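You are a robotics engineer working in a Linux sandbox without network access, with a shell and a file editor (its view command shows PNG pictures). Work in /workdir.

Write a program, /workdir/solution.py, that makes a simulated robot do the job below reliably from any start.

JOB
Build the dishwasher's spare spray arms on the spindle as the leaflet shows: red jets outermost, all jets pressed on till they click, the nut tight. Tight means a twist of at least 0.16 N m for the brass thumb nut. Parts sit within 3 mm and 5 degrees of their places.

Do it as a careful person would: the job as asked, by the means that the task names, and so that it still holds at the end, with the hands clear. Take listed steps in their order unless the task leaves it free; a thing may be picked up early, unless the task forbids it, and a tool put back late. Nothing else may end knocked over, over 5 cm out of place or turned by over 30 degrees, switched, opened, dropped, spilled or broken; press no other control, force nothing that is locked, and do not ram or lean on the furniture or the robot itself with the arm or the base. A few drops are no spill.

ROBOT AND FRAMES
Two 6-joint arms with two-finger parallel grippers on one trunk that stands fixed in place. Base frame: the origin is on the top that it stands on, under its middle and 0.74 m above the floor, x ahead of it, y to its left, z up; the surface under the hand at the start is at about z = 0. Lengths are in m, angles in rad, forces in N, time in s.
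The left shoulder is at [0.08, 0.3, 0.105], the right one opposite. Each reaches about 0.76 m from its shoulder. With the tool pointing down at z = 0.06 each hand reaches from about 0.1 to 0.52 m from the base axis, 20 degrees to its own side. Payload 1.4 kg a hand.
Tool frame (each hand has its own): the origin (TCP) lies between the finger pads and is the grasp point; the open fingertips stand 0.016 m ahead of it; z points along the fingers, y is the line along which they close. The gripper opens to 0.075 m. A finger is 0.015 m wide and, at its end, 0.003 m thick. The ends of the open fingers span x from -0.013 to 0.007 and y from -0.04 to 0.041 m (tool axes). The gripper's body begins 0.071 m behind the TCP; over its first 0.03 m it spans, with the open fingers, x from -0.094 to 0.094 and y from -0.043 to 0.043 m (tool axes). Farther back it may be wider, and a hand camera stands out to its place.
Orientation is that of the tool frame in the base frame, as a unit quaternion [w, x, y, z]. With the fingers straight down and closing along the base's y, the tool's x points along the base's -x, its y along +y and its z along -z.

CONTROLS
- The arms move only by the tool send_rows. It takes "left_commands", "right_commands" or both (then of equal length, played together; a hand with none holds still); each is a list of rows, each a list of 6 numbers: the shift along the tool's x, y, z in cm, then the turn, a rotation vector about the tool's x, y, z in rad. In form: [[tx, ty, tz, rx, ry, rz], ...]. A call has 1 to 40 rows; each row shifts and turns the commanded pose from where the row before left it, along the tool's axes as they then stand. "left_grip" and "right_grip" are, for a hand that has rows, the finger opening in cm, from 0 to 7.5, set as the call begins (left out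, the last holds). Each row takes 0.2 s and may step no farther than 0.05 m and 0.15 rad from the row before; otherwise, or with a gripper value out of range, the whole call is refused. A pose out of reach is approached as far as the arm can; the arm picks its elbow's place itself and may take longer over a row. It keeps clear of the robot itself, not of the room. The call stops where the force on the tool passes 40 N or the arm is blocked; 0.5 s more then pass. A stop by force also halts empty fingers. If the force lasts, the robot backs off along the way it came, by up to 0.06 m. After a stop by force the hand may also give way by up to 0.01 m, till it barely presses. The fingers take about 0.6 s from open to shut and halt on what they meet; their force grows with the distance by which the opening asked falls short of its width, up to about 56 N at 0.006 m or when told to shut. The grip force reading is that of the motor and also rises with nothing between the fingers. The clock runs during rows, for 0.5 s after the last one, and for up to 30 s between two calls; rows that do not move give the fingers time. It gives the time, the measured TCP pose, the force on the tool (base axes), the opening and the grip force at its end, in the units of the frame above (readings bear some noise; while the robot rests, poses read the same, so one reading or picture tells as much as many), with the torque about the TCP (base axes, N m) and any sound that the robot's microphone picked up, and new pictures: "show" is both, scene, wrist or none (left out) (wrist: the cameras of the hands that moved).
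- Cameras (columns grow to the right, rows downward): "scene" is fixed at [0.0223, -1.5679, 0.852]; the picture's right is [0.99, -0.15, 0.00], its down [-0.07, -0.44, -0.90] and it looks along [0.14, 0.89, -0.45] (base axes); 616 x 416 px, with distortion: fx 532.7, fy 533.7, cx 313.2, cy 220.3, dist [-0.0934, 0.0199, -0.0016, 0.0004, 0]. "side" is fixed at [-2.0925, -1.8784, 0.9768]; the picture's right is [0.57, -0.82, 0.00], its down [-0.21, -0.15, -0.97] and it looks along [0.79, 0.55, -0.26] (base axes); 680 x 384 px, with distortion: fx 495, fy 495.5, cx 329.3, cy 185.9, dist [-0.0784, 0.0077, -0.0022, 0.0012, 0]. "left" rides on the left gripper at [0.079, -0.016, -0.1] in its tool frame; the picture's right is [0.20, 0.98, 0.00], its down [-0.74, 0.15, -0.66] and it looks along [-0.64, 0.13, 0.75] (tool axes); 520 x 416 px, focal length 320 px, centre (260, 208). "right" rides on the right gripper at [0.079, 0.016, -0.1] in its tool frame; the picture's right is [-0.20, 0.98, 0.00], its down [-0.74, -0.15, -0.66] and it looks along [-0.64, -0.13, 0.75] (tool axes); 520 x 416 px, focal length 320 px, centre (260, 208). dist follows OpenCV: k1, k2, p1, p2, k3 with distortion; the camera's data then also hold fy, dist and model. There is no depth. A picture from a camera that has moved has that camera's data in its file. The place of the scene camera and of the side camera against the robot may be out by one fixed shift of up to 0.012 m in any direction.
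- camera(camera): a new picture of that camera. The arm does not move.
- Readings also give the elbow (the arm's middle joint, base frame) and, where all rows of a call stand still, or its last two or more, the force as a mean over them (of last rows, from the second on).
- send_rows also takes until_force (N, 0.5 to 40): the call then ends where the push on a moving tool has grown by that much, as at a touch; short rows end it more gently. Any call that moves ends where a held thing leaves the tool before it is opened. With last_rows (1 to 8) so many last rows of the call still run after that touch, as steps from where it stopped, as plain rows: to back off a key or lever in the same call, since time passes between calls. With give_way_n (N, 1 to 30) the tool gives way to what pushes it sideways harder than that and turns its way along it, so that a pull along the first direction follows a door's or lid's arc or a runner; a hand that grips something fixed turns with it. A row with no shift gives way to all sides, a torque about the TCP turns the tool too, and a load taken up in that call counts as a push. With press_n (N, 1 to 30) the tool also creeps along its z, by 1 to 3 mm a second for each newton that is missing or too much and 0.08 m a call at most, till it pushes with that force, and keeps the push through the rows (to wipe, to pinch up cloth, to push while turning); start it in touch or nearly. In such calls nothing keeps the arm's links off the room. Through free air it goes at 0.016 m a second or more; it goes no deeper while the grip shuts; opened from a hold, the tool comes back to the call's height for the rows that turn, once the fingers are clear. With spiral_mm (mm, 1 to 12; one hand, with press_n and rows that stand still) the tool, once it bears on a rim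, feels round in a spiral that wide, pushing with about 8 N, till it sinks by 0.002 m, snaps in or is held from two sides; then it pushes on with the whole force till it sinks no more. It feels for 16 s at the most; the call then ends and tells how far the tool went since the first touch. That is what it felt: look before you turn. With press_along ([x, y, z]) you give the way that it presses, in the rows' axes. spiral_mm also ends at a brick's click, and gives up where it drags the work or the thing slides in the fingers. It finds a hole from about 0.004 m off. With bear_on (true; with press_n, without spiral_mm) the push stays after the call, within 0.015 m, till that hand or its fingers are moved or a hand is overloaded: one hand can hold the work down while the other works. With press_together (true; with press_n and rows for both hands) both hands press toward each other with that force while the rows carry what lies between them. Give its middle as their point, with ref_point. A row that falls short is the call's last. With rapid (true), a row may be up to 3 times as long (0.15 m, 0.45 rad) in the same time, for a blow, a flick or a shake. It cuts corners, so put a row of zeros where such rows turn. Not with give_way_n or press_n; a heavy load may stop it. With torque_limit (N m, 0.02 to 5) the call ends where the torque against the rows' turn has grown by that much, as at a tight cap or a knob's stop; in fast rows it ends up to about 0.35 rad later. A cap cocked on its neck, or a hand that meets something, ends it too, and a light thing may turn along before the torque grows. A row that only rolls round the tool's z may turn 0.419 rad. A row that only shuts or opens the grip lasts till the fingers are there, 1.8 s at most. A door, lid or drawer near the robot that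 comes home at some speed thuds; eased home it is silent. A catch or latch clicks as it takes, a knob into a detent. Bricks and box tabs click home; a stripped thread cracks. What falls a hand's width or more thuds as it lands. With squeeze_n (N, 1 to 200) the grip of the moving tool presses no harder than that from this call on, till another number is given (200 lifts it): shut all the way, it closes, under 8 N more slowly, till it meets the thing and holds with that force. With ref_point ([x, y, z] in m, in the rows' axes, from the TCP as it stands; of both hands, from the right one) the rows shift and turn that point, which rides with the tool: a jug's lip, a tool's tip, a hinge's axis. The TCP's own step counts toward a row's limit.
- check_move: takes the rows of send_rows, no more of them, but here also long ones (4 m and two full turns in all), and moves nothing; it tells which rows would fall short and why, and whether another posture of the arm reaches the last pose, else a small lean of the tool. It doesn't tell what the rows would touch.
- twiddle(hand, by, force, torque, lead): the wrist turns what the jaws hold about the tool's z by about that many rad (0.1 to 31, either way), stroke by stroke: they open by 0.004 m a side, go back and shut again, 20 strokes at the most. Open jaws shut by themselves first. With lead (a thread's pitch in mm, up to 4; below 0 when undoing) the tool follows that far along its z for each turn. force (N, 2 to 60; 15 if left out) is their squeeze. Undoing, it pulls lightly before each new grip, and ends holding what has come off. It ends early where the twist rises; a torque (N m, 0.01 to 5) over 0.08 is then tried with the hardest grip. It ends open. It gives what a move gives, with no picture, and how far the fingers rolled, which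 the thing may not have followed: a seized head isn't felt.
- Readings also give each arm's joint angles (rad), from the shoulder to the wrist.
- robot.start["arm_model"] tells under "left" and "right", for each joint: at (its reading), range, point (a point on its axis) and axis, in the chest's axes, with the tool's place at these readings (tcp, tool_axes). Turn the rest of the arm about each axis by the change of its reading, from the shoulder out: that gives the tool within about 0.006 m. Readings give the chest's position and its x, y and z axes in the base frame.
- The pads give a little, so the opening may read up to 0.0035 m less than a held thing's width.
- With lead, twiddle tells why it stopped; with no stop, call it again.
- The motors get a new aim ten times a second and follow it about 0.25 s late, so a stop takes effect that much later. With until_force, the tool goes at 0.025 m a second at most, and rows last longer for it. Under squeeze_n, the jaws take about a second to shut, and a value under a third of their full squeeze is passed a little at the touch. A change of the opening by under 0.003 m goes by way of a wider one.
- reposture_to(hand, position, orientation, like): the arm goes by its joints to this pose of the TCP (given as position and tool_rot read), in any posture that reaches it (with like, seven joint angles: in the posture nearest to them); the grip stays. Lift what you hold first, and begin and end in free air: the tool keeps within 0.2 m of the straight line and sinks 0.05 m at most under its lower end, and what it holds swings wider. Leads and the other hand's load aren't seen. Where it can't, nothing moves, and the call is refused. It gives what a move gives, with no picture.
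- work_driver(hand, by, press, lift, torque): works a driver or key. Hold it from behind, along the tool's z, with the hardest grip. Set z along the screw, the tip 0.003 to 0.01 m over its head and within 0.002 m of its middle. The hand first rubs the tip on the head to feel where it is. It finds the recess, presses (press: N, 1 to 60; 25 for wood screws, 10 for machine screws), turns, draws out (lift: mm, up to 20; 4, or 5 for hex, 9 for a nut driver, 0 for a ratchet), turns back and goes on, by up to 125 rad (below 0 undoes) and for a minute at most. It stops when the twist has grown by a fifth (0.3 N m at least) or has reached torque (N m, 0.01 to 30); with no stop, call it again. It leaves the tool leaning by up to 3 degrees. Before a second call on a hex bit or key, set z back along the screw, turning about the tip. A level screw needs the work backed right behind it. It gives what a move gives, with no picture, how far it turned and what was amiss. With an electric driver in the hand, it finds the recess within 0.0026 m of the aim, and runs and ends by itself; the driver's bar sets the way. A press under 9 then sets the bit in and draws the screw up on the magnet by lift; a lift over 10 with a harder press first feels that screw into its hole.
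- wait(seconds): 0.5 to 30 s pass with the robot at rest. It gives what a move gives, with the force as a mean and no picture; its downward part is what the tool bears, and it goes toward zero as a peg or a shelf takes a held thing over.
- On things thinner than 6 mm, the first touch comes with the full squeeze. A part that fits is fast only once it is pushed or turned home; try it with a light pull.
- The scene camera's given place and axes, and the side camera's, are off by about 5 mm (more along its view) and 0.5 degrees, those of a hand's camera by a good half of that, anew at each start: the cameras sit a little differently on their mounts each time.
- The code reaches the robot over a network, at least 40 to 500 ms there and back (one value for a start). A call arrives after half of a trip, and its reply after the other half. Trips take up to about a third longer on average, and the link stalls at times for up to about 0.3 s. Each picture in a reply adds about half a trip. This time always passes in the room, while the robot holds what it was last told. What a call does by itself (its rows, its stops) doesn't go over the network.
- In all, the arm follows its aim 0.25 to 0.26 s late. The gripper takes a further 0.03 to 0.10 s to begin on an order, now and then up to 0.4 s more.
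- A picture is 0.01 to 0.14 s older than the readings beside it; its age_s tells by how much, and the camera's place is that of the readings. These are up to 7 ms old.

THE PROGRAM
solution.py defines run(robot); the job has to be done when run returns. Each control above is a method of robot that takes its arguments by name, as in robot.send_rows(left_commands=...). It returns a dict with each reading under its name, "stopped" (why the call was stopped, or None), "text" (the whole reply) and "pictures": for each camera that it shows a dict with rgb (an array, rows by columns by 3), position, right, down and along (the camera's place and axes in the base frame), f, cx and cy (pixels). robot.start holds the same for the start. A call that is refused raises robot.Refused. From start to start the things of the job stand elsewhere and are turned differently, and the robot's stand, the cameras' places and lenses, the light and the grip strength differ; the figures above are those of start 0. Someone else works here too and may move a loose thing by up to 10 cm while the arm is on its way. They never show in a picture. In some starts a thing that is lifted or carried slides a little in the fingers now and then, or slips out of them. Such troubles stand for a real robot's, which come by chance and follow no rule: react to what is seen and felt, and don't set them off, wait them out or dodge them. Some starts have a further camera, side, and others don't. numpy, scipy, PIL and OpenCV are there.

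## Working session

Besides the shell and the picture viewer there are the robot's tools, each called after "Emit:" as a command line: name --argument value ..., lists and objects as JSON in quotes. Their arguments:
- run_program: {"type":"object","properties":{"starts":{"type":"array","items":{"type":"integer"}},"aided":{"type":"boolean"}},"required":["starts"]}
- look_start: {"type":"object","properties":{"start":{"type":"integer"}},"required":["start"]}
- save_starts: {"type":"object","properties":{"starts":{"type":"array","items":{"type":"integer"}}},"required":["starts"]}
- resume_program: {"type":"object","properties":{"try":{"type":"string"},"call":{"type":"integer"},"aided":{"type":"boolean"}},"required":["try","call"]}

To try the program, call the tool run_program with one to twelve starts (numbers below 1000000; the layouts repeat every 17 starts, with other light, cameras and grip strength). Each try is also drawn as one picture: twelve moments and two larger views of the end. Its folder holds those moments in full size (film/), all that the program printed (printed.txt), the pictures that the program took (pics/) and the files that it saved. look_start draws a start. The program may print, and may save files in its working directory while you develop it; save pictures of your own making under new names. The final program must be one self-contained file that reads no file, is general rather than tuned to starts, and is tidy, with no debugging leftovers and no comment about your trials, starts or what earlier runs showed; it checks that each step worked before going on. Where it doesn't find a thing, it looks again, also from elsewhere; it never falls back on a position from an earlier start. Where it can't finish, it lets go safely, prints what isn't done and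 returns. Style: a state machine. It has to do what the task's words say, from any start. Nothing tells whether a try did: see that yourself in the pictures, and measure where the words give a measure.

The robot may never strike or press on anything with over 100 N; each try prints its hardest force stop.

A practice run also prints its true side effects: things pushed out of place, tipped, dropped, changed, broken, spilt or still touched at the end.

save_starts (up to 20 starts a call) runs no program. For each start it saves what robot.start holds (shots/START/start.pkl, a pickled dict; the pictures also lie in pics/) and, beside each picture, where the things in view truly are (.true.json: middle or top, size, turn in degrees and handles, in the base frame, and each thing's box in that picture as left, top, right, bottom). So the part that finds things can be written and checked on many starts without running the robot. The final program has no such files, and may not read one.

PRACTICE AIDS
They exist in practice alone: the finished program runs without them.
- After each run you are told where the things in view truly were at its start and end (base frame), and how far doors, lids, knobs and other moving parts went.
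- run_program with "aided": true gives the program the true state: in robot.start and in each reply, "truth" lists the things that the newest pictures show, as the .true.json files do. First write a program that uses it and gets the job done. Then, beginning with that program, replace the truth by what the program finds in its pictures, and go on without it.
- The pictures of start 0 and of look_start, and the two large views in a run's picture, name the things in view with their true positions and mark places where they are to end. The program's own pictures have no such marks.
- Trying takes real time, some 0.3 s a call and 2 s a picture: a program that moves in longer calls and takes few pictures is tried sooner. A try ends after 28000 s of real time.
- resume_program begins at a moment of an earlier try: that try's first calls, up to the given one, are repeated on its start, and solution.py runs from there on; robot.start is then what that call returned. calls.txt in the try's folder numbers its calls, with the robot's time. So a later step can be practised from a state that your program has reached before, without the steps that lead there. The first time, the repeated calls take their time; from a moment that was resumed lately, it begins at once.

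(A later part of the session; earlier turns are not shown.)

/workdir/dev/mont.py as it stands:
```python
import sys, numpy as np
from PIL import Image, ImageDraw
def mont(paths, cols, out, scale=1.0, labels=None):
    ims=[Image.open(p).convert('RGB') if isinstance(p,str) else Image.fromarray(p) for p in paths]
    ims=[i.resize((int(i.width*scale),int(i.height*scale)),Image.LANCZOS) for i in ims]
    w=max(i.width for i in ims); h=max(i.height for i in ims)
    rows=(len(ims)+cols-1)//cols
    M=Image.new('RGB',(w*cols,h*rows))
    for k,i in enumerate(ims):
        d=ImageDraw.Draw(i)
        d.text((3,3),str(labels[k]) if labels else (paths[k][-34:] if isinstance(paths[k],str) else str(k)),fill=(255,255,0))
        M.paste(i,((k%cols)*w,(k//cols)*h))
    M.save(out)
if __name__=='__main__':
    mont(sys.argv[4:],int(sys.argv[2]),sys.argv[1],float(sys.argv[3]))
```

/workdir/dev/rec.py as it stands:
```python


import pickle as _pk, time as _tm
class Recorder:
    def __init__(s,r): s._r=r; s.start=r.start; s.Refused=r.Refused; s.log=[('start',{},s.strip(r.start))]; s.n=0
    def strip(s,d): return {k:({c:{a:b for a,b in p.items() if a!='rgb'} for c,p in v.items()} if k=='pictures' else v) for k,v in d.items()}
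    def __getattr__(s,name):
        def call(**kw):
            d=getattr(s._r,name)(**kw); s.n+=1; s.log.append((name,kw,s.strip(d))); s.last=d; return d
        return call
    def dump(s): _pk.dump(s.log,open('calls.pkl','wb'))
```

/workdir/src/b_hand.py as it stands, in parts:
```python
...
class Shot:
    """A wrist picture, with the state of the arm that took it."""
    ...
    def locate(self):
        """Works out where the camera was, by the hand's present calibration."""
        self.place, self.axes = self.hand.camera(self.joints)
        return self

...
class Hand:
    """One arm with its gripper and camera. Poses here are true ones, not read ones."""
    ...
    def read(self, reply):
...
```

Emit:
run_program --starts '[12,13,14,15,16]' --aided true

```text
start 12: the program ran to its end; ended at 142 s after 43 calls; force stops 0; side effects: none; picture: runs/024_start12/film.png
truly, at the start (base frame, m): slide ring middle [0.377, 0.481, 0.008], turned 108.0 degrees; wide wash arm middle [0.165, 0.165, 0.013], turned -83.0 degrees; spacer bush middle [0.498, -0.026, 0.011], turned -81.0 degrees; thin rinse arm middle [0.438, -0.054, 0.013], turned 88.0 degrees; brass thumb nut middle [0.337, 0.215, 0.011], turned 66.0 degrees; wash jet middle [0.387, 0.263, 0.011], turned -7.0 degrees; wash jet middle [0.322, 0.162, 0.011], turned 134.0 degrees; wash jet middle [0.368, 0.06, 0.011], turned -118.0 degrees; wash jet middle [0.424, 0.368, 0.011], turned -4.0 degrees; drive jet middle [0.485, 0.4, 0.011], turned 146.0 degrees; drive jet middle [0.484, 0.32, 0.011], turned 166.0 degrees; rinse jet middle [0.29, -0.011, 0.011], turned 67.0 degrees; rinse jet middle [0.346, -0.029, 0.011], turned 136.0 degrees; rinse jet middle [0.459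, 0.174, 0.011], turned -114.0 degrees; rubber bumper middle [0.369, -0.475, 0.016], turned -90.0 degrees; spray face middle [0.269, -0.47, 0.008], turned -90.0 degrees
truly, at the end (base frame, m): slide ring middle [0.377, 0.481, 0.008], turned 108.0 degrees; wide wash arm middle [0.165, 0.165, 0.013], turned -83.0 degrees; spacer bush middle [0.498, -0.026, 0.011], turned -81.0 degrees; thin rinse arm middle [0.438, -0.054, 0.013], turned 88.0 degrees; brass thumb nut middle [0.337, 0.215, 0.011], turned 66.0 degrees; wash jet middle [0.387, 0.263, 0.011], turned -7.0 degrees; wash jet middle [0.322, 0.162, 0.011], turned 134.0 degrees; wash jet middle [0.368, 0.06, 0.011], turned -118.0 degrees; wash jet middle [0.424, 0.368, 0.011], turned -4.0 degrees; drive jet middle [0.485, 0.4, 0.011], turned 146.0 degrees; drive jet middle [0.484, 0.32, 0.011], turned 166.0 degrees; rinse jet middle [0.29, -0.011, 0.011], turned 67.0 degrees; rinse jet middle [0.346, -0.029, 0.011], turned 136.0 degrees; rinse jet middle [0.459, 0.174, 0.011], turned -114.0 degrees; face gasket middle [0.179, -0.475, 0.014], turned -90.0 degrees; spray face middle [0.269, -0.47, 0.008], turned -90.0 degrees
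done 141.2 [0.004 0.008 0.005 0.005 0.006 0.004]

start 13: the program ran to its end; ended at 139 s after 43 calls; force stops 0; side effects: none; picture: runs/024_start13/film.png
truly, at the start (base frame, m): slide ring middle [0.367, 0.334, 0.008], turned 62.0 degrees; wide wash arm middle [0.13, 0.115, 0.015], turned 3.0 degrees; thin rinse arm middle [0.152, -0.087, 0.013], turned 2.0 degrees; brass thumb nut middle [0.255, -0.023, 0.011], turned -176.0 degrees; wash jet middle [0.41, 0.087, 0.011], turned -128.0 degrees; wash jet middle [0.49, 0.226, 0.008], turned 156.0 degrees; wash jet middle [0.497, 0.27, 0.008], turned 132.0 degrees; wash jet middle [0.408, 0.268, 0.011], turned -126.0 degrees; drive jet middle [0.313, 0.053, 0.011], turned 101.0 degrees; drive jet middle [0.343, 0.188, 0.011], turned 56.0 degrees; rinse jet middle [0.478, -0.274, 0.009], turned 28.0 degrees; rinse jet middle [0.314, -0.234, 0.011], turned 106.0 degrees; rinse jet middle [0.101, -0.137, 0.008], turned 109.0 degrees; rack tag middle [0.424, 0.403, 0.02], turned -90.0 degrees; push pin middle [0.359, 0.435, 0.024], turned -90.0 degrees; rack tag middle [0.424, 0.445, 0.02], turned -90.0 degrees
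truly, at the end (base frame, m): slide ring middle [0.367, 0.334, 0.008], turned 62.0 degrees; wide wash arm middle [0.13, 0.115, 0.015], turned 3.0 degrees; spacer bush middle [0.187, -0.23, 0.011], turned -31.0 degrees; thin rinse arm middle [0.152, -0.087, 0.013], turned 2.0 degrees; brass thumb nut middle [0.255, -0.023, 0.011], turned -176.0 degrees; wash jet middle [0.41, 0.087, 0.011], turned -128.0 degrees; wash jet middle [0.49, 0.226, 0.008], turned 156.0 degrees; wash jet middle [0.497, 0.27, 0.008], turned 132.0 degrees; wash jet middle [0.408, 0.268, 0.011], turned -126.0 degrees; drive jet middle [0.313, 0.053, 0.011], turned 101.0 degrees; drive jet middle [0.343, 0.188, 0.011], turned 56.0 degrees; rinse jet middle [0.478, -0.274, 0.009], turned 28.0 degrees; push pin middle [0.209, 0.435, 0.024], turned -90.0 degrees; push pin middle [0.259, 0.435, 0.024], turned -90.0 degrees; push pin middle [0.309, 0.435, 0.024], turned -90.0 degrees; top rail middle [0.319, 0.493, 0.009], turned 0.0 degrees
done 139.1 [0.004 0.008 0.005 0.004 0.006 0.004]

start 14: the program ran to its end; ended at 124 s after 43 calls; force stops 0; side effects: none; picture: runs/024_start14/film.png
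truly, at the start (base frame, m): wide wash arm middle [0.236, 0.106, 0.016], turned 2.0 degrees; spacer bush middle [0.151, -0.15, 0.008], turned 16.0 degrees; thin rinse arm middle [0.367, -0.121, 0.013], turned -176.0 degrees; brass thumb nut middle [0.334, -0.218, 0.011], turned -57.0 degrees; wash jet middle [0.356, 0.012, 0.011], turned 21.0 degrees; wash jet middle [0.23, -0.182, 0.011], turned -24.0 degrees; wash jet middle [0.197, 0.208, 0.008], turned 173.0 degrees; wash jet middle [0.423, 0.227, 0.011], turned 139.0 degrees; drive jet middle [0.272, 0.194, 0.011], turned 169.0 degrees; drive jet middle [0.314, 0.028, 0.011], turned -82.0 degrees; rinse jet middle [0.547, -0.295, 0.008], turned 107.0 degrees; rinse jet middle [0.264, -0.252, 0.011], turned -45.0 degrees; rinse jet middle [0.504, -0.205, 0.011], turned 104.0 degrees; rinse jet middle [0.504, -0.43, 0.008], turned 103.0 degrees; push pin middle [0.409, 0.385, 0.024], turned -90.0 degrees; push pin middle [0.359, 0.385, 0.024], turned -90.0 degrees
truly, at the end (base frame, m): slide ring middle [0.418, -0.002, 0.008], turned 135.0 degrees; wide wash arm middle [0.236, 0.106, 0.016], turned 2.0 degrees; spacer bush middle [0.151, -0.15, 0.008], turned 16.0 degrees; thin rinse arm middle [0.367, -0.121, 0.013], turned -176.0 degrees; brass thumb nut middle [0.334, -0.218, 0.011], turned -57.0 degrees; wash jet middle [0.356, 0.012, 0.011], turned 21.0 degrees; wash jet middle [0.23, -0.182, 0.011], turned -24.0 degrees; wash jet middle [0.197, 0.208, 0.008], turned 173.0 degrees; wash jet middle [0.423, 0.227, 0.011], turned 139.0 degrees; drive jet middle [0.272, 0.194, 0.011], turned 169.0 degrees; drive jet middle [0.314, 0.028, 0.011], turned -82.0 degrees; rinse jet middle [0.547, -0.295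, 0.008], turned 107.0 degrees; rinse jet middle [0.264, -0.252, 0.011], turned -45.0 degrees; rinse jet middle [0.504, -0.205, 0.011], turned 104.0 degrees; rinse jet middle [0.504, -0.43, 0.008], turned 103.0 degrees; push pin middle [0.259, 0.385, 0.024], turned -90.0 degrees
done 123.7 [0.004 0.007 0.004 0.004 0.004 0.004]

start 15: the program ran to its end; ended at 134 s after 43 calls; force stops 0; side effects: none; picture: runs/024_start15/film.png
truly, at the start (base frame, m): slide ring middle [0.378, 0.195, 0.008], turned 144.0 degrees; wide wash arm middle [0.177, 0.202, 0.016], turned -77.0 degrees; spacer bush middle [0.209, 0.01, 0.011], turned 6.0 degrees; thin rinse arm middle [0.127, -0.134, 0.012], turned -21.0 degrees; brass thumb nut middle [0.388, -0.244, 0.011], turned -33.0 degrees; wash jet middle [0.374, 0.386, 0.011], turned -14.0 degrees; wash jet middle [0.416, 0.063, 0.011], turned -151.0 degrees; wash jet middle [0.489, 0.337, 0.008], turned -23.0 degrees; drive jet middle [0.377, 0.25, 0.011], turned -115.0 degrees; drive jet middle [0.356, 0.432, 0.011], turned 11.0 degrees; rinse jet middle [0.627, -0.166, 0.008], turned -77.0 degrees; rack tag middle [0.424, 0.503, 0.02], turned -90.0 degrees; rubber bumper middle [0.319, -0.525, 0.016], turned -90.0 degrees; spray arm set leaflet middle [0.586, 0.09, 0.133], turned -90.0 degrees; spray face middle [0.219, -0.52, 0.008], turned -90.0 degrees; top rail middle [0.319, 0.593, 0.009], turned 0.0 degrees
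truly, at the end (base frame, m): slide ring middle [0.378, 0.195, 0.008], turned 144.0 degrees; wide wash arm middle [0.177, 0.202, 0.016], turned -77.0 degrees; spacer bush middle [0.209, 0.01, 0.011], turned 6.0 degrees; thin rinse arm middle [0.127, -0.134, 0.012], turned -21.0 degrees; brass thumb nut middle [0.388, -0.244, 0.011], turned -33.0 degrees; wash jet middle [0.374, 0.386, 0.011], turned -14.0 degrees; wash jet middle [0.416, 0.063, 0.011], turned -151.0 degrees; drive jet middle [0.356, 0.432, 0.011], turned 11.0 degrees; rinse jet middle [0.627, -0.166, 0.008], turned -77.0 degrees; push pin middle [0.209, 0.535, 0.024], turned -90.0 degrees; push pin middle [0.259, 0.535, 0.024], turned -90.0 degrees; spray face middle [0.219, -0.52, 0.008], turned -90.0 degrees; face gasket middle [0.129, -0.525, 0.014], turned -90.0 degrees; push pin middle [0.309, 0.535, 0.024], turned -90.0 degrees; rubber bumper middle [0.319, -0.525, 0.016], turned -90.0 degrees; top rail middle [0.319, 0.593, 0.009], turned 0.0 degrees
done 133.7 [0.003 0.009 0.008 0.005 0.005 0.005]

start 16: the program ran to its end; ended at 126 s after 43 calls; force stops 0; side effects: none; picture: runs/024_start16/film.png
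truly, at the start (base frame, m): slide ring middle [0.455, 0.02, 0.008], turned -131.0 degrees; wide wash arm middle [0.161, 0.242, 0.013], turned 97.0 degrees; spacer bush middle [0.337, -0.216, 0.011], turned -140.0 degrees; thin rinse arm middle [0.183, -0.151, 0.01], turned -87.0 degrees; brass thumb nut middle [0.284, -0.035, 0.011], turned 156.0 degrees; wash jet middle [0.419, 0.23, 0.011], turned -150.0 degrees; wash jet middle [0.442, 0.079, 0.011], turned 38.0 degrees; wash jet middle [0.278, 0.103, 0.011], turned 6.0 degrees; wash jet middle [0.237, 0.276, 0.011], turned 150.0 degrees; drive jet middle [0.281, 0.191, 0.011], turned -130.0 degrees; drive jet middle [0.434, -0.042, 0.011], turned 73.0 degrees; rinse jet middle [0.328, -0.032, 0.011], turned 2.0 degrees; rinse jet middle [0.478, -0.166, 0.011], turned 170.0 degrees; rinse jet middle [0.307, -0.11, 0.011], turned 103.0 degrees; rinse jet middle [0.387, -0.051, 0.011], turned 19.0 degrees; rack tag middle [0.474, 0.453, 0.02], turned -90.0 degrees
truly, at the end (base frame, m): slide ring middle [0.455, 0.02, 0.008], turned -131.0 degrees; wide wash arm middle [0.161, 0.242, 0.013], turned 97.0 degrees; spacer bush middle [0.337, -0.216, 0.011], turned -140.0 degrees; thin rinse arm middle [0.183, -0.151, 0.01], turned -87.0 degrees; brass thumb nut middle [0.284, -0.035, 0.011], turned 156.0 degrees; wash jet middle [0.419, 0.23, 0.011], turned -150.0 degrees; wash jet middle [0.442, 0.079, 0.011], turned 38.0 degrees; wash jet middle [0.278, 0.103, 0.011], turned 6.0 degrees; wash jet middle [0.237, 0.276, 0.011], turned 150.0 degrees; drive jet middle [0.281, 0.191, 0.011], turned -130.0 degrees; drive jet middle [0.434, -0.042, 0.011], turned 73.0 degrees; rinse jet middle [0.328, -0.032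, 0.011], turned 2.0 degrees; rinse jet middle [0.478, -0.166, 0.011], turned 170.0 degrees; rinse jet middle [0.307, -0.11, 0.011], turned 103.0 degrees; rinse jet middle [0.387, -0.051, 0.011], turned 19.0 degrees; push pin middle [0.259, 0.485, 0.024], turned -90.0 degrees
done 126.0 [0.003 0.007 0.005 0.005 0.006 0.004]
```

```bash
cd /workdir
ls runs/023_start0/pics | head -8; ls runs/023_start0/pics/*.png | wc -l
```

```text
000_left.json
000_left.png
000_right.json
000_right.png
000_scene.json
000_scene.png
000_side.json
000_side.png
42
```

```bash
cd /workdir; cat > dev/data.py <<'E'
import sys,glob,pickle,os,importlib.util
os.environ.setdefault('OMP_NUM_THREADS','1')
sys.path.insert(0,'dev')
import numpy as np,cv2
from mont import mont
np.set_printoptions(precision=2,suppress=True,linewidth=220)
def module():
    src=''.join(open(f).read() for f in sorted(glob.glob('src/*.py'))); name=f'/tmp/sol_{os.getpid()}.py'; open(name,'w').write(src)
    spec=importlib.util.spec_from_file_location('sol',name); m=importlib.util.module_from_spec(spec); sys.modules['sol']=m; spec.loader.exec_module(m); return m
S=module()
KIND={'slide ring':'ring','wide wash arm':'wide','spacer bush':'bush','thin rinse arm':'thin','brass thumb nut':'nut','wash jet':'blue','drive jet':'red','rinse jet':'yellow'}
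class Fake:
    class Refused(Exception): pass
    def __init__(s,st): s.start=st
def folder(n): return (glob.glob(f'runs/023_start{n}')+glob.glob(f'runs/024_start{n}'))[0]
def truth(n):
    log=pickle.load(open(folder(n%17)+'/calls.pkl','rb')); T={}
    for _,_,d in log:
        for t in d.get('truth',[]):
            k=[k for k in T if k[0]==t['name'] and np.hypot(k[1]-t['centre'][0],k[2]-t['centre'][1])<.012]
            if k: del T[k[0]]
            T[(t['name'],*t['centre'][:2])]=t
    T=list(T.values()); tag=[t for t in T if t['name']=='push pin']; y=tag[0]['centre'][1]-.385; x=max(t['centre'][0] for t in T if t['name'] in('rack tag',))-.474
    out=[(KIND[t['name']],np.array(t['centre'][:2]+[t['foot_top_z'][1]]),np.radians(t['yaw']),t['tilt']) for t in T if t['name'] in KIND]
    return out+[('spindle',np.array([.3887+x,-.0602+y,.009]),0,0)]
def load(n):
    f=folder(n); log=pickle.load(open(f+'/calls.pkl','rb')); sh=pickle.load(open(f+'/shots.pkl','rb')); fake=Fake(log[0][2])
    H={s:S.Hand(fake,s) for s in('right','left')}; P=sorted(p for p in glob.glob(f+'/pics/*.png') if '/000_' not in p); assert len(P)==len(sh)
    shots=[S.Shot(H[side],cv2.imread(p)[...,::-1].copy(),q,w,log[k][2]['pictures'][side]['f'],np.array([259.5,207.5])).locate() for p,(side,q,w,k,_) in zip(P,sh)]
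    return H,shots
E
cat > /tmp/a.py <<'E'
import sys; sys.path.insert(0,'dev')
from data import *
ims=[]
for n in range(17):
    H,shots=load(n); T=truth(n); print(n,len(T),T[-1][1]*1000,set(s.focal for s in shots),[round(s.opening,4) for s in shots[:3]])
    if n<8:
      for side in H:
        m=np.percentile([s.rgb[120:230].mean(2) for s in shots if s.hand.side==side],70,axis=0).astype(np.uint8); h=H[side]
        for y in (-.0385,.0385):
            X=(np.array([0,y,.016])-h.mount[0])@h.mount[1]; u=X[:2]/X[2]*319.7+[259.5,207.5-120]
            im=cv2.warpAffine(m,np.array([[4,0,4*(25-u[0])],[0,4,4*(20-u[1])]]),(200,240),flags=cv2.INTER_CUBIC); im=np.dstack([im]*3); cv2.circle(im,(100,80),2,(255,0,255),-1); ims.append(im)
mont(ims,8,'pics/m.png',1)
E
python /tmp/a.py
```

```text
0 16 [ 338.7 -110.2    9. ] {319.7} [0.075, 0.075, 0.075]Traceback (most recent call last):
  File "/tmp/a.py", line 5, in <module>
    H,shots=load(n); T=truth(n); print(n,len(T),T[-1][1]*1000,set(s.focal for s in shots),[round(s.opening,4) for s in shots[:3]])
                       ~~~~~^^^
  File "/workdir/dev/data.py", line 23, in truth
    T=list(T.values()); tag=[t for t in T if t['name']=='push pin']; y=tag[0]['centre'][1]-.385; x=max(t['centre'][0] for t in T if t['name'] in('rack tag',))-.474
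                                                                                                   ~~~^^^^^^^^^^^^^^^^^^^^^^^^^^^^^^^^^^^^^^^^^^^^^^^^^^^^^^^^
ValueError: max() iterable argument is empty
```

View /workdir/pics/m.png

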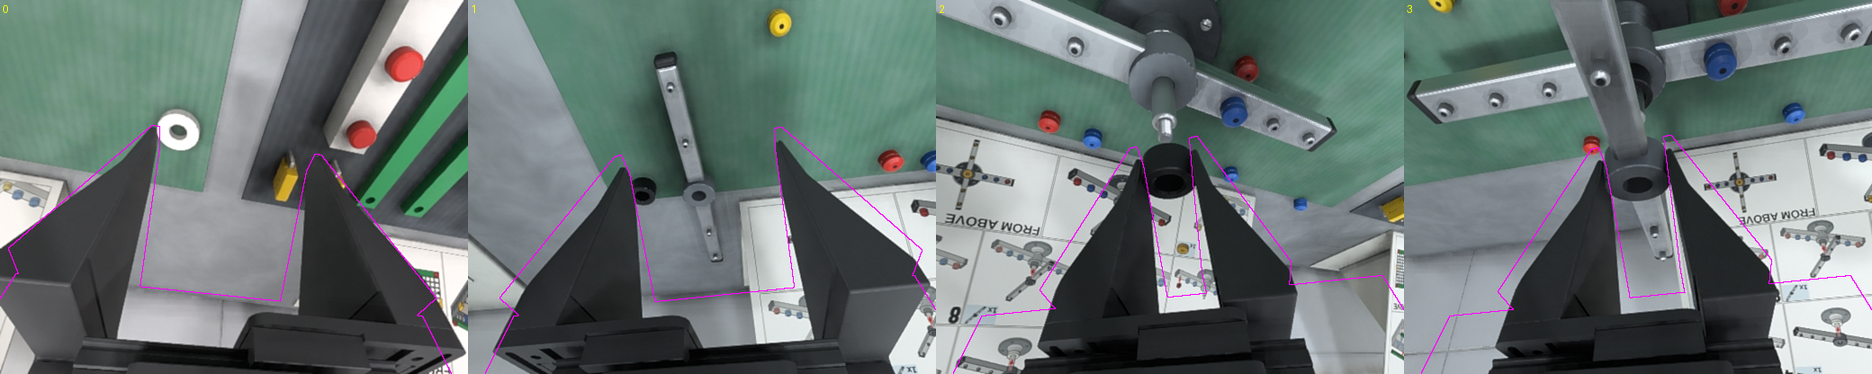

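```bash
cd /workdir; python - <<'E'
s=open('dev/data.py').read()
s=s.replace("x=max(t['centre'][0] for t in T if t['name'] in('rack tag',))-.474","X={'rack tag':.474,'top rail':.369,'spray face':.269,'shot glass rack':.369}; x=[t['centre'][0]-X[t['name']] for t in T if t['name'] in X][0]")
open('dev/data.py','w').write(s)
E
python /tmp/a.py
```

```text
0 16 [ 338.7 -110.2    9. ] {319.7} [0.075, 0.075, 0.075]
1 16 [ 388.7 -260.2    9. ] {319.7} [0.0751, 0.0751, 0.0751]
2 16 [388.7  89.8   9. ] {319.7} [0.0748, 0.0748, 0.0748]
3 16 [338.7 -60.2   9. ] {319.7} [0.075, 0.075, 0.075]
4 16 [388.7  39.8   9. ] {319.7} [0.075, 0.075, 0.075]
5 16 [388.7 -60.2   9. ] {319.7} [0.0753, 0.0753, 0.0753]
6 16 [ 388.7 -260.2    9. ] {319.7} [0.0747, 0.0747, 0.0747]
7 16 [388.7  39.8   9. ] {319.7} [0.075, 0.075, 0.075]
8 16 [ 388.7 -160.2    9. ] {319.7} [0.0749, 0.0749, 0.0749]
9 16 [388.7 -60.2   9. ] {319.7} [0.075, 0.075, 0.075]
10 16 [ 388.7 -160.2    9. ] {319.7} [0.0748, 0.0748, 0.0748]
11 16 [ 388.7 -260.2    9. ] {319.7} [0.0748, 0.0748, 0.0748]
12 16 [388.7 139.8   9. ] {319.7} [0.075, 0.075, 0.075]
13 16 [338.7 -10.2   9. ] {319.7} [0.0748, 0.0748, 0.0748]
14 16 [388.7 -60.2   9. ] {319.7} [0.0751, 0.0751, 0.0751]
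15 16 [338.7  89.8   9. ] {319.7} [0.0752, 0.0752, 0.0752]
16 16 [388.7  39.8   9. ] {319.7} [0.0752, 0.0752, 0.0752]
```

View /workdir/pics/m.png

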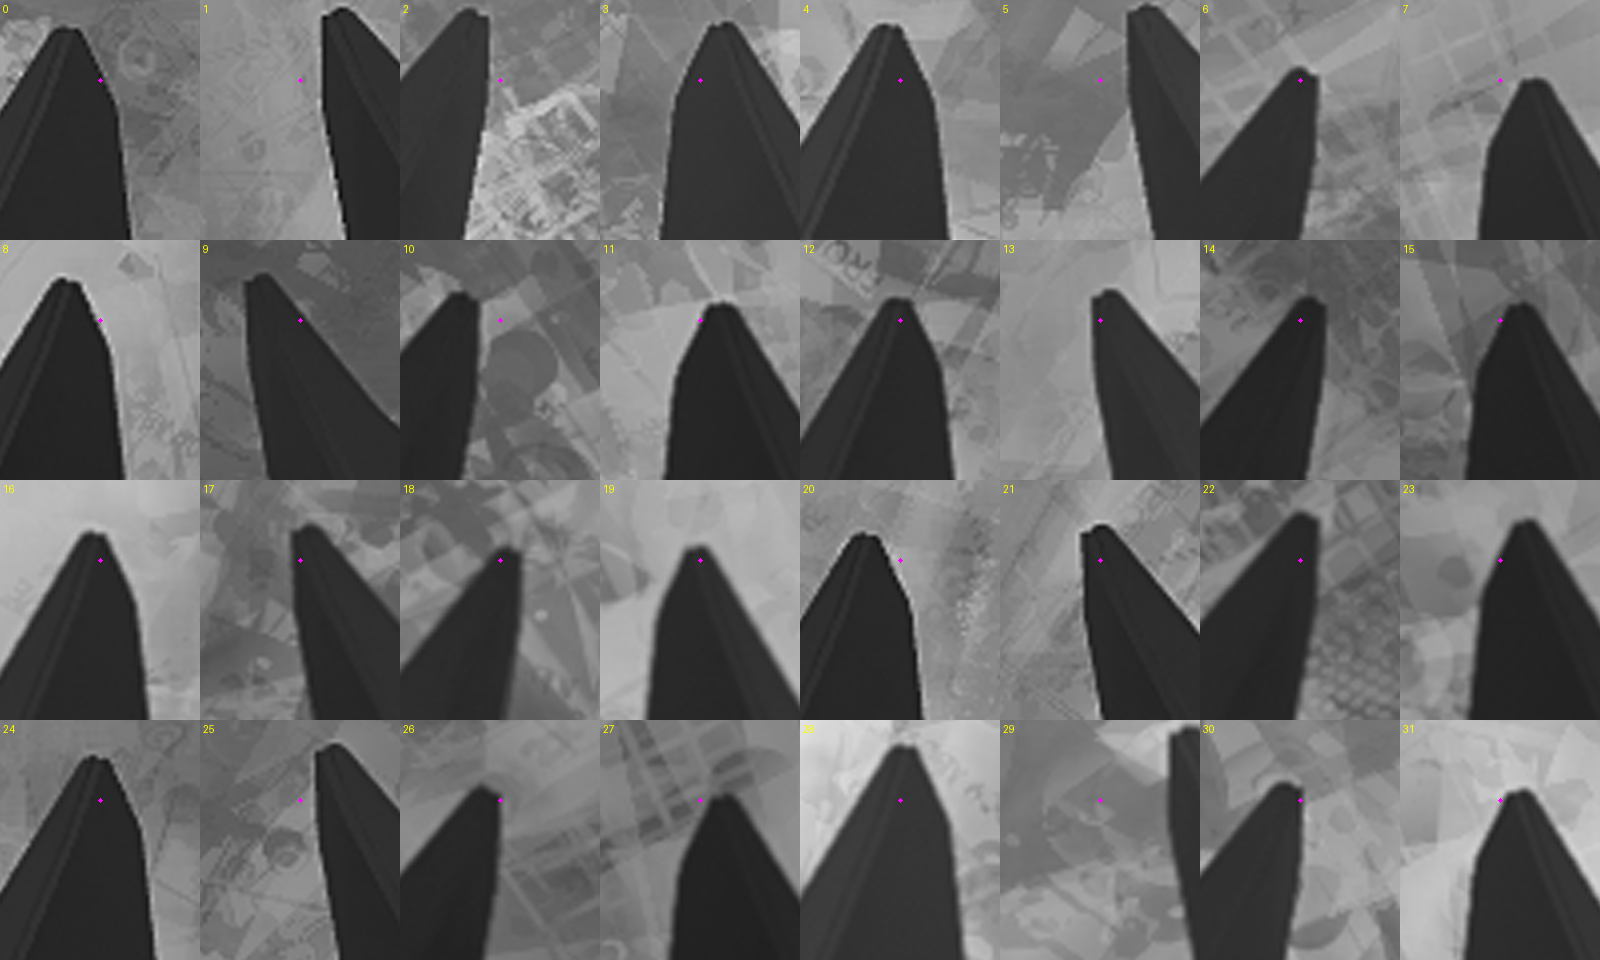

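```bash
cd /workdir; cat > /tmp/a.py <<'E'
import sys; sys.path.insert(0,'dev')
from data import *
from scipy.optimize import least_squares
def tips(h,shots):
    m=np.percentile([s.rgb[110:240].mean(2) for s in shots],70,axis=0).astype(np.float32); out=[]
    for y in (-.039,.039):
        X=(np.array([0.003,y,.016])-h.mount[0])@h.mount[1]; u=X[:2]/X[2]*319.7+[259.5,207.5-110]; x0,y0=int(u[0])-32,max(0,int(u[1])-28)
        w=cv2.resize(m[y0:y0+64,x0:x0+64],None,fx=4,fy=4,interpolation=cv2.INTER_CUBIC); dark=np.percentile(w,4)
        lo=w<(dark+np.percentile(w[:128],30))/2
        n,lab,st,_=cv2.connectedComponentsWithStats(cv2.morphologyEx(lo.astype(np.uint8),cv2.MORPH_OPEN,np.ones((5,5)))); k=1+st[1:,4].argmax(); top=st[k,1]
        yy,xx=np.nonzero(lab[top:top+12]==k); out.append([x0+(xx.mean()+.5)/4-.5,110+y0+(top+yy.mean()+.5)/4-.5])
    return np.array(out)
D=[]
for n in range(17):
    H,shots=load(n)
    for side,h in H.items(): D.append((n,side,h.mount,tips(h,[s for s in shots if s.hand is h])))
pickle.dump(D,open('dev/tips.pkl','wb'))
def pr(p,mt,d=np.zeros(3)):
    X=(np.array([[p[0],-p[1],p[2]],[p[0],p[1],p[2]]])-mt[0]-d)@mt[1]; return X[:,:2]/X[:,2:]*319.7+[259.5,207.5]
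r=least_squares(lambda p:np.ravel([pr([p[0],.039,p[1]],d[2])-d[3] for d in D]),[0,.016]); print(r.x*1000); p=[r.x[0],.039,r.x[1]]
E=[]
for d in D:
    r=least_squares(lambda x:(pr(p,d[2],x)-d[3]).ravel(),np.zeros(3)); E.append(np.r_[r.x*1000,1000*r.x@d[2][1],np.linalg.norm(r.fun)]); print(d[0],d[1][0],E[-1])
print(np.std(E,0),np.mean(E,0))
E
python /tmp/a.py
```

```text
[ 5.51 14.05]
0 r [-5.36 -2.36  4.49 -1.22  1.38  7.14  0.37]
0 l [-3.66  2.11  1.27  1.33  2.21  3.59  0.14]
1 r [-4.07 -3.48  2.01 -2.59  2.2   4.6   0.84]
1 l [ 2.12 -1.22  2.55 -0.76 -3.42  0.4   0.59]
2 r [ 2.71  3.54 -6.24  2.92  1.55 -6.92  0.36]
2 l [-0.99  2.05  5.09  1.8  -2.29  4.75  0.1 ]
3 r [ 3.61 -0.69 -2.75 -1.4  -0.75 -4.31  0.8 ]
3 l [ 3.42 -1.29 -2.02 -0.56 -1.4  -3.89  0.32]
4 r [ 2.65 -0.58 -2.46 -1.1  -0.25 -3.48  0.31]
4 l [ 6.88 -0.37 -5.2   1.03 -1.73 -8.4   0.26]
5 r [ 0.14  1.    0.91  0.95 -0.85  0.46  0.11]
5 l [ 0.45 -0.55 -1.74 -0.45  0.73 -1.67  0.2 ]
6 r [-0.73 -2.7  -0.31 -2.49  1.16  0.6   0.33]
6 l [ 1.57  0.32  3.08  0.63 -3.14  1.35  0.23]
7 r [-5.39 -6.62  5.49 -5.4   1.37  8.48  0.47]
7 l [ 2.02  0.3   1.86  0.7  -2.67  0.14  0.08]
8 r [-3.2  -1.87  0.69 -1.19  2.2   2.82  0.6 ]
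8 l [-0.15  2.61  1.28  2.53 -0.32  1.41  0.2 ]
9 r [ 5.55 -0.23 -1.18 -1.35 -3.28 -4.43  0.25]
9 l [-2.62  0.63  1.74  0.09  0.89  3.08  0.38]
10 r [-0.15  1.13  3.47  1.13 -2.34  2.56  0.72]
10 l [-6.56  1.15  3.67 -0.2   2.62  7.14  0.12]
11 r [ 3.32 -1.29 -2.99 -1.94 -0.28 -4.22  0.58]
11 l [-3.52  1.71  0.67  0.96  2.42  3.    0.33]
12 r [ 0.34 -1.6  -1.04 -1.64  0.68 -0.79  0.24]
12 l [-2.22  1.41  2.87  0.93 -0.03  3.78  0.41]
13 r [-1.79  3.42 -0.4   3.71  1.06  0.4   0.07]
13 l [-2.35  1.51  0.79  1.01  1.44  2.31  0.38]
14 r [-4.26 -0.96  3.37 -0.08  1.07  5.41  0.5 ]
14 l [ 4.56  0.59 -3.85  1.49 -0.75 -5.76  0.04]
15 r [-2.97  2.56  1.42  3.11  0.87  2.64  1.14]
15 l [-1.75  1.3   1.35  0.92  0.61  2.31  0.29]
16 r [ 1.62 -0.99 -0.46 -1.3  -0.74 -1.25  0.49]
16 l [ 0.69 -1.14  0.73 -0.98 -1.17 -0.04  0.  ]
[3.28 2.06 2.77 1.83 1.73 4.03 0.25] [-0.3  -0.02  0.53  0.02 -0.03  0.68  0.36]
```

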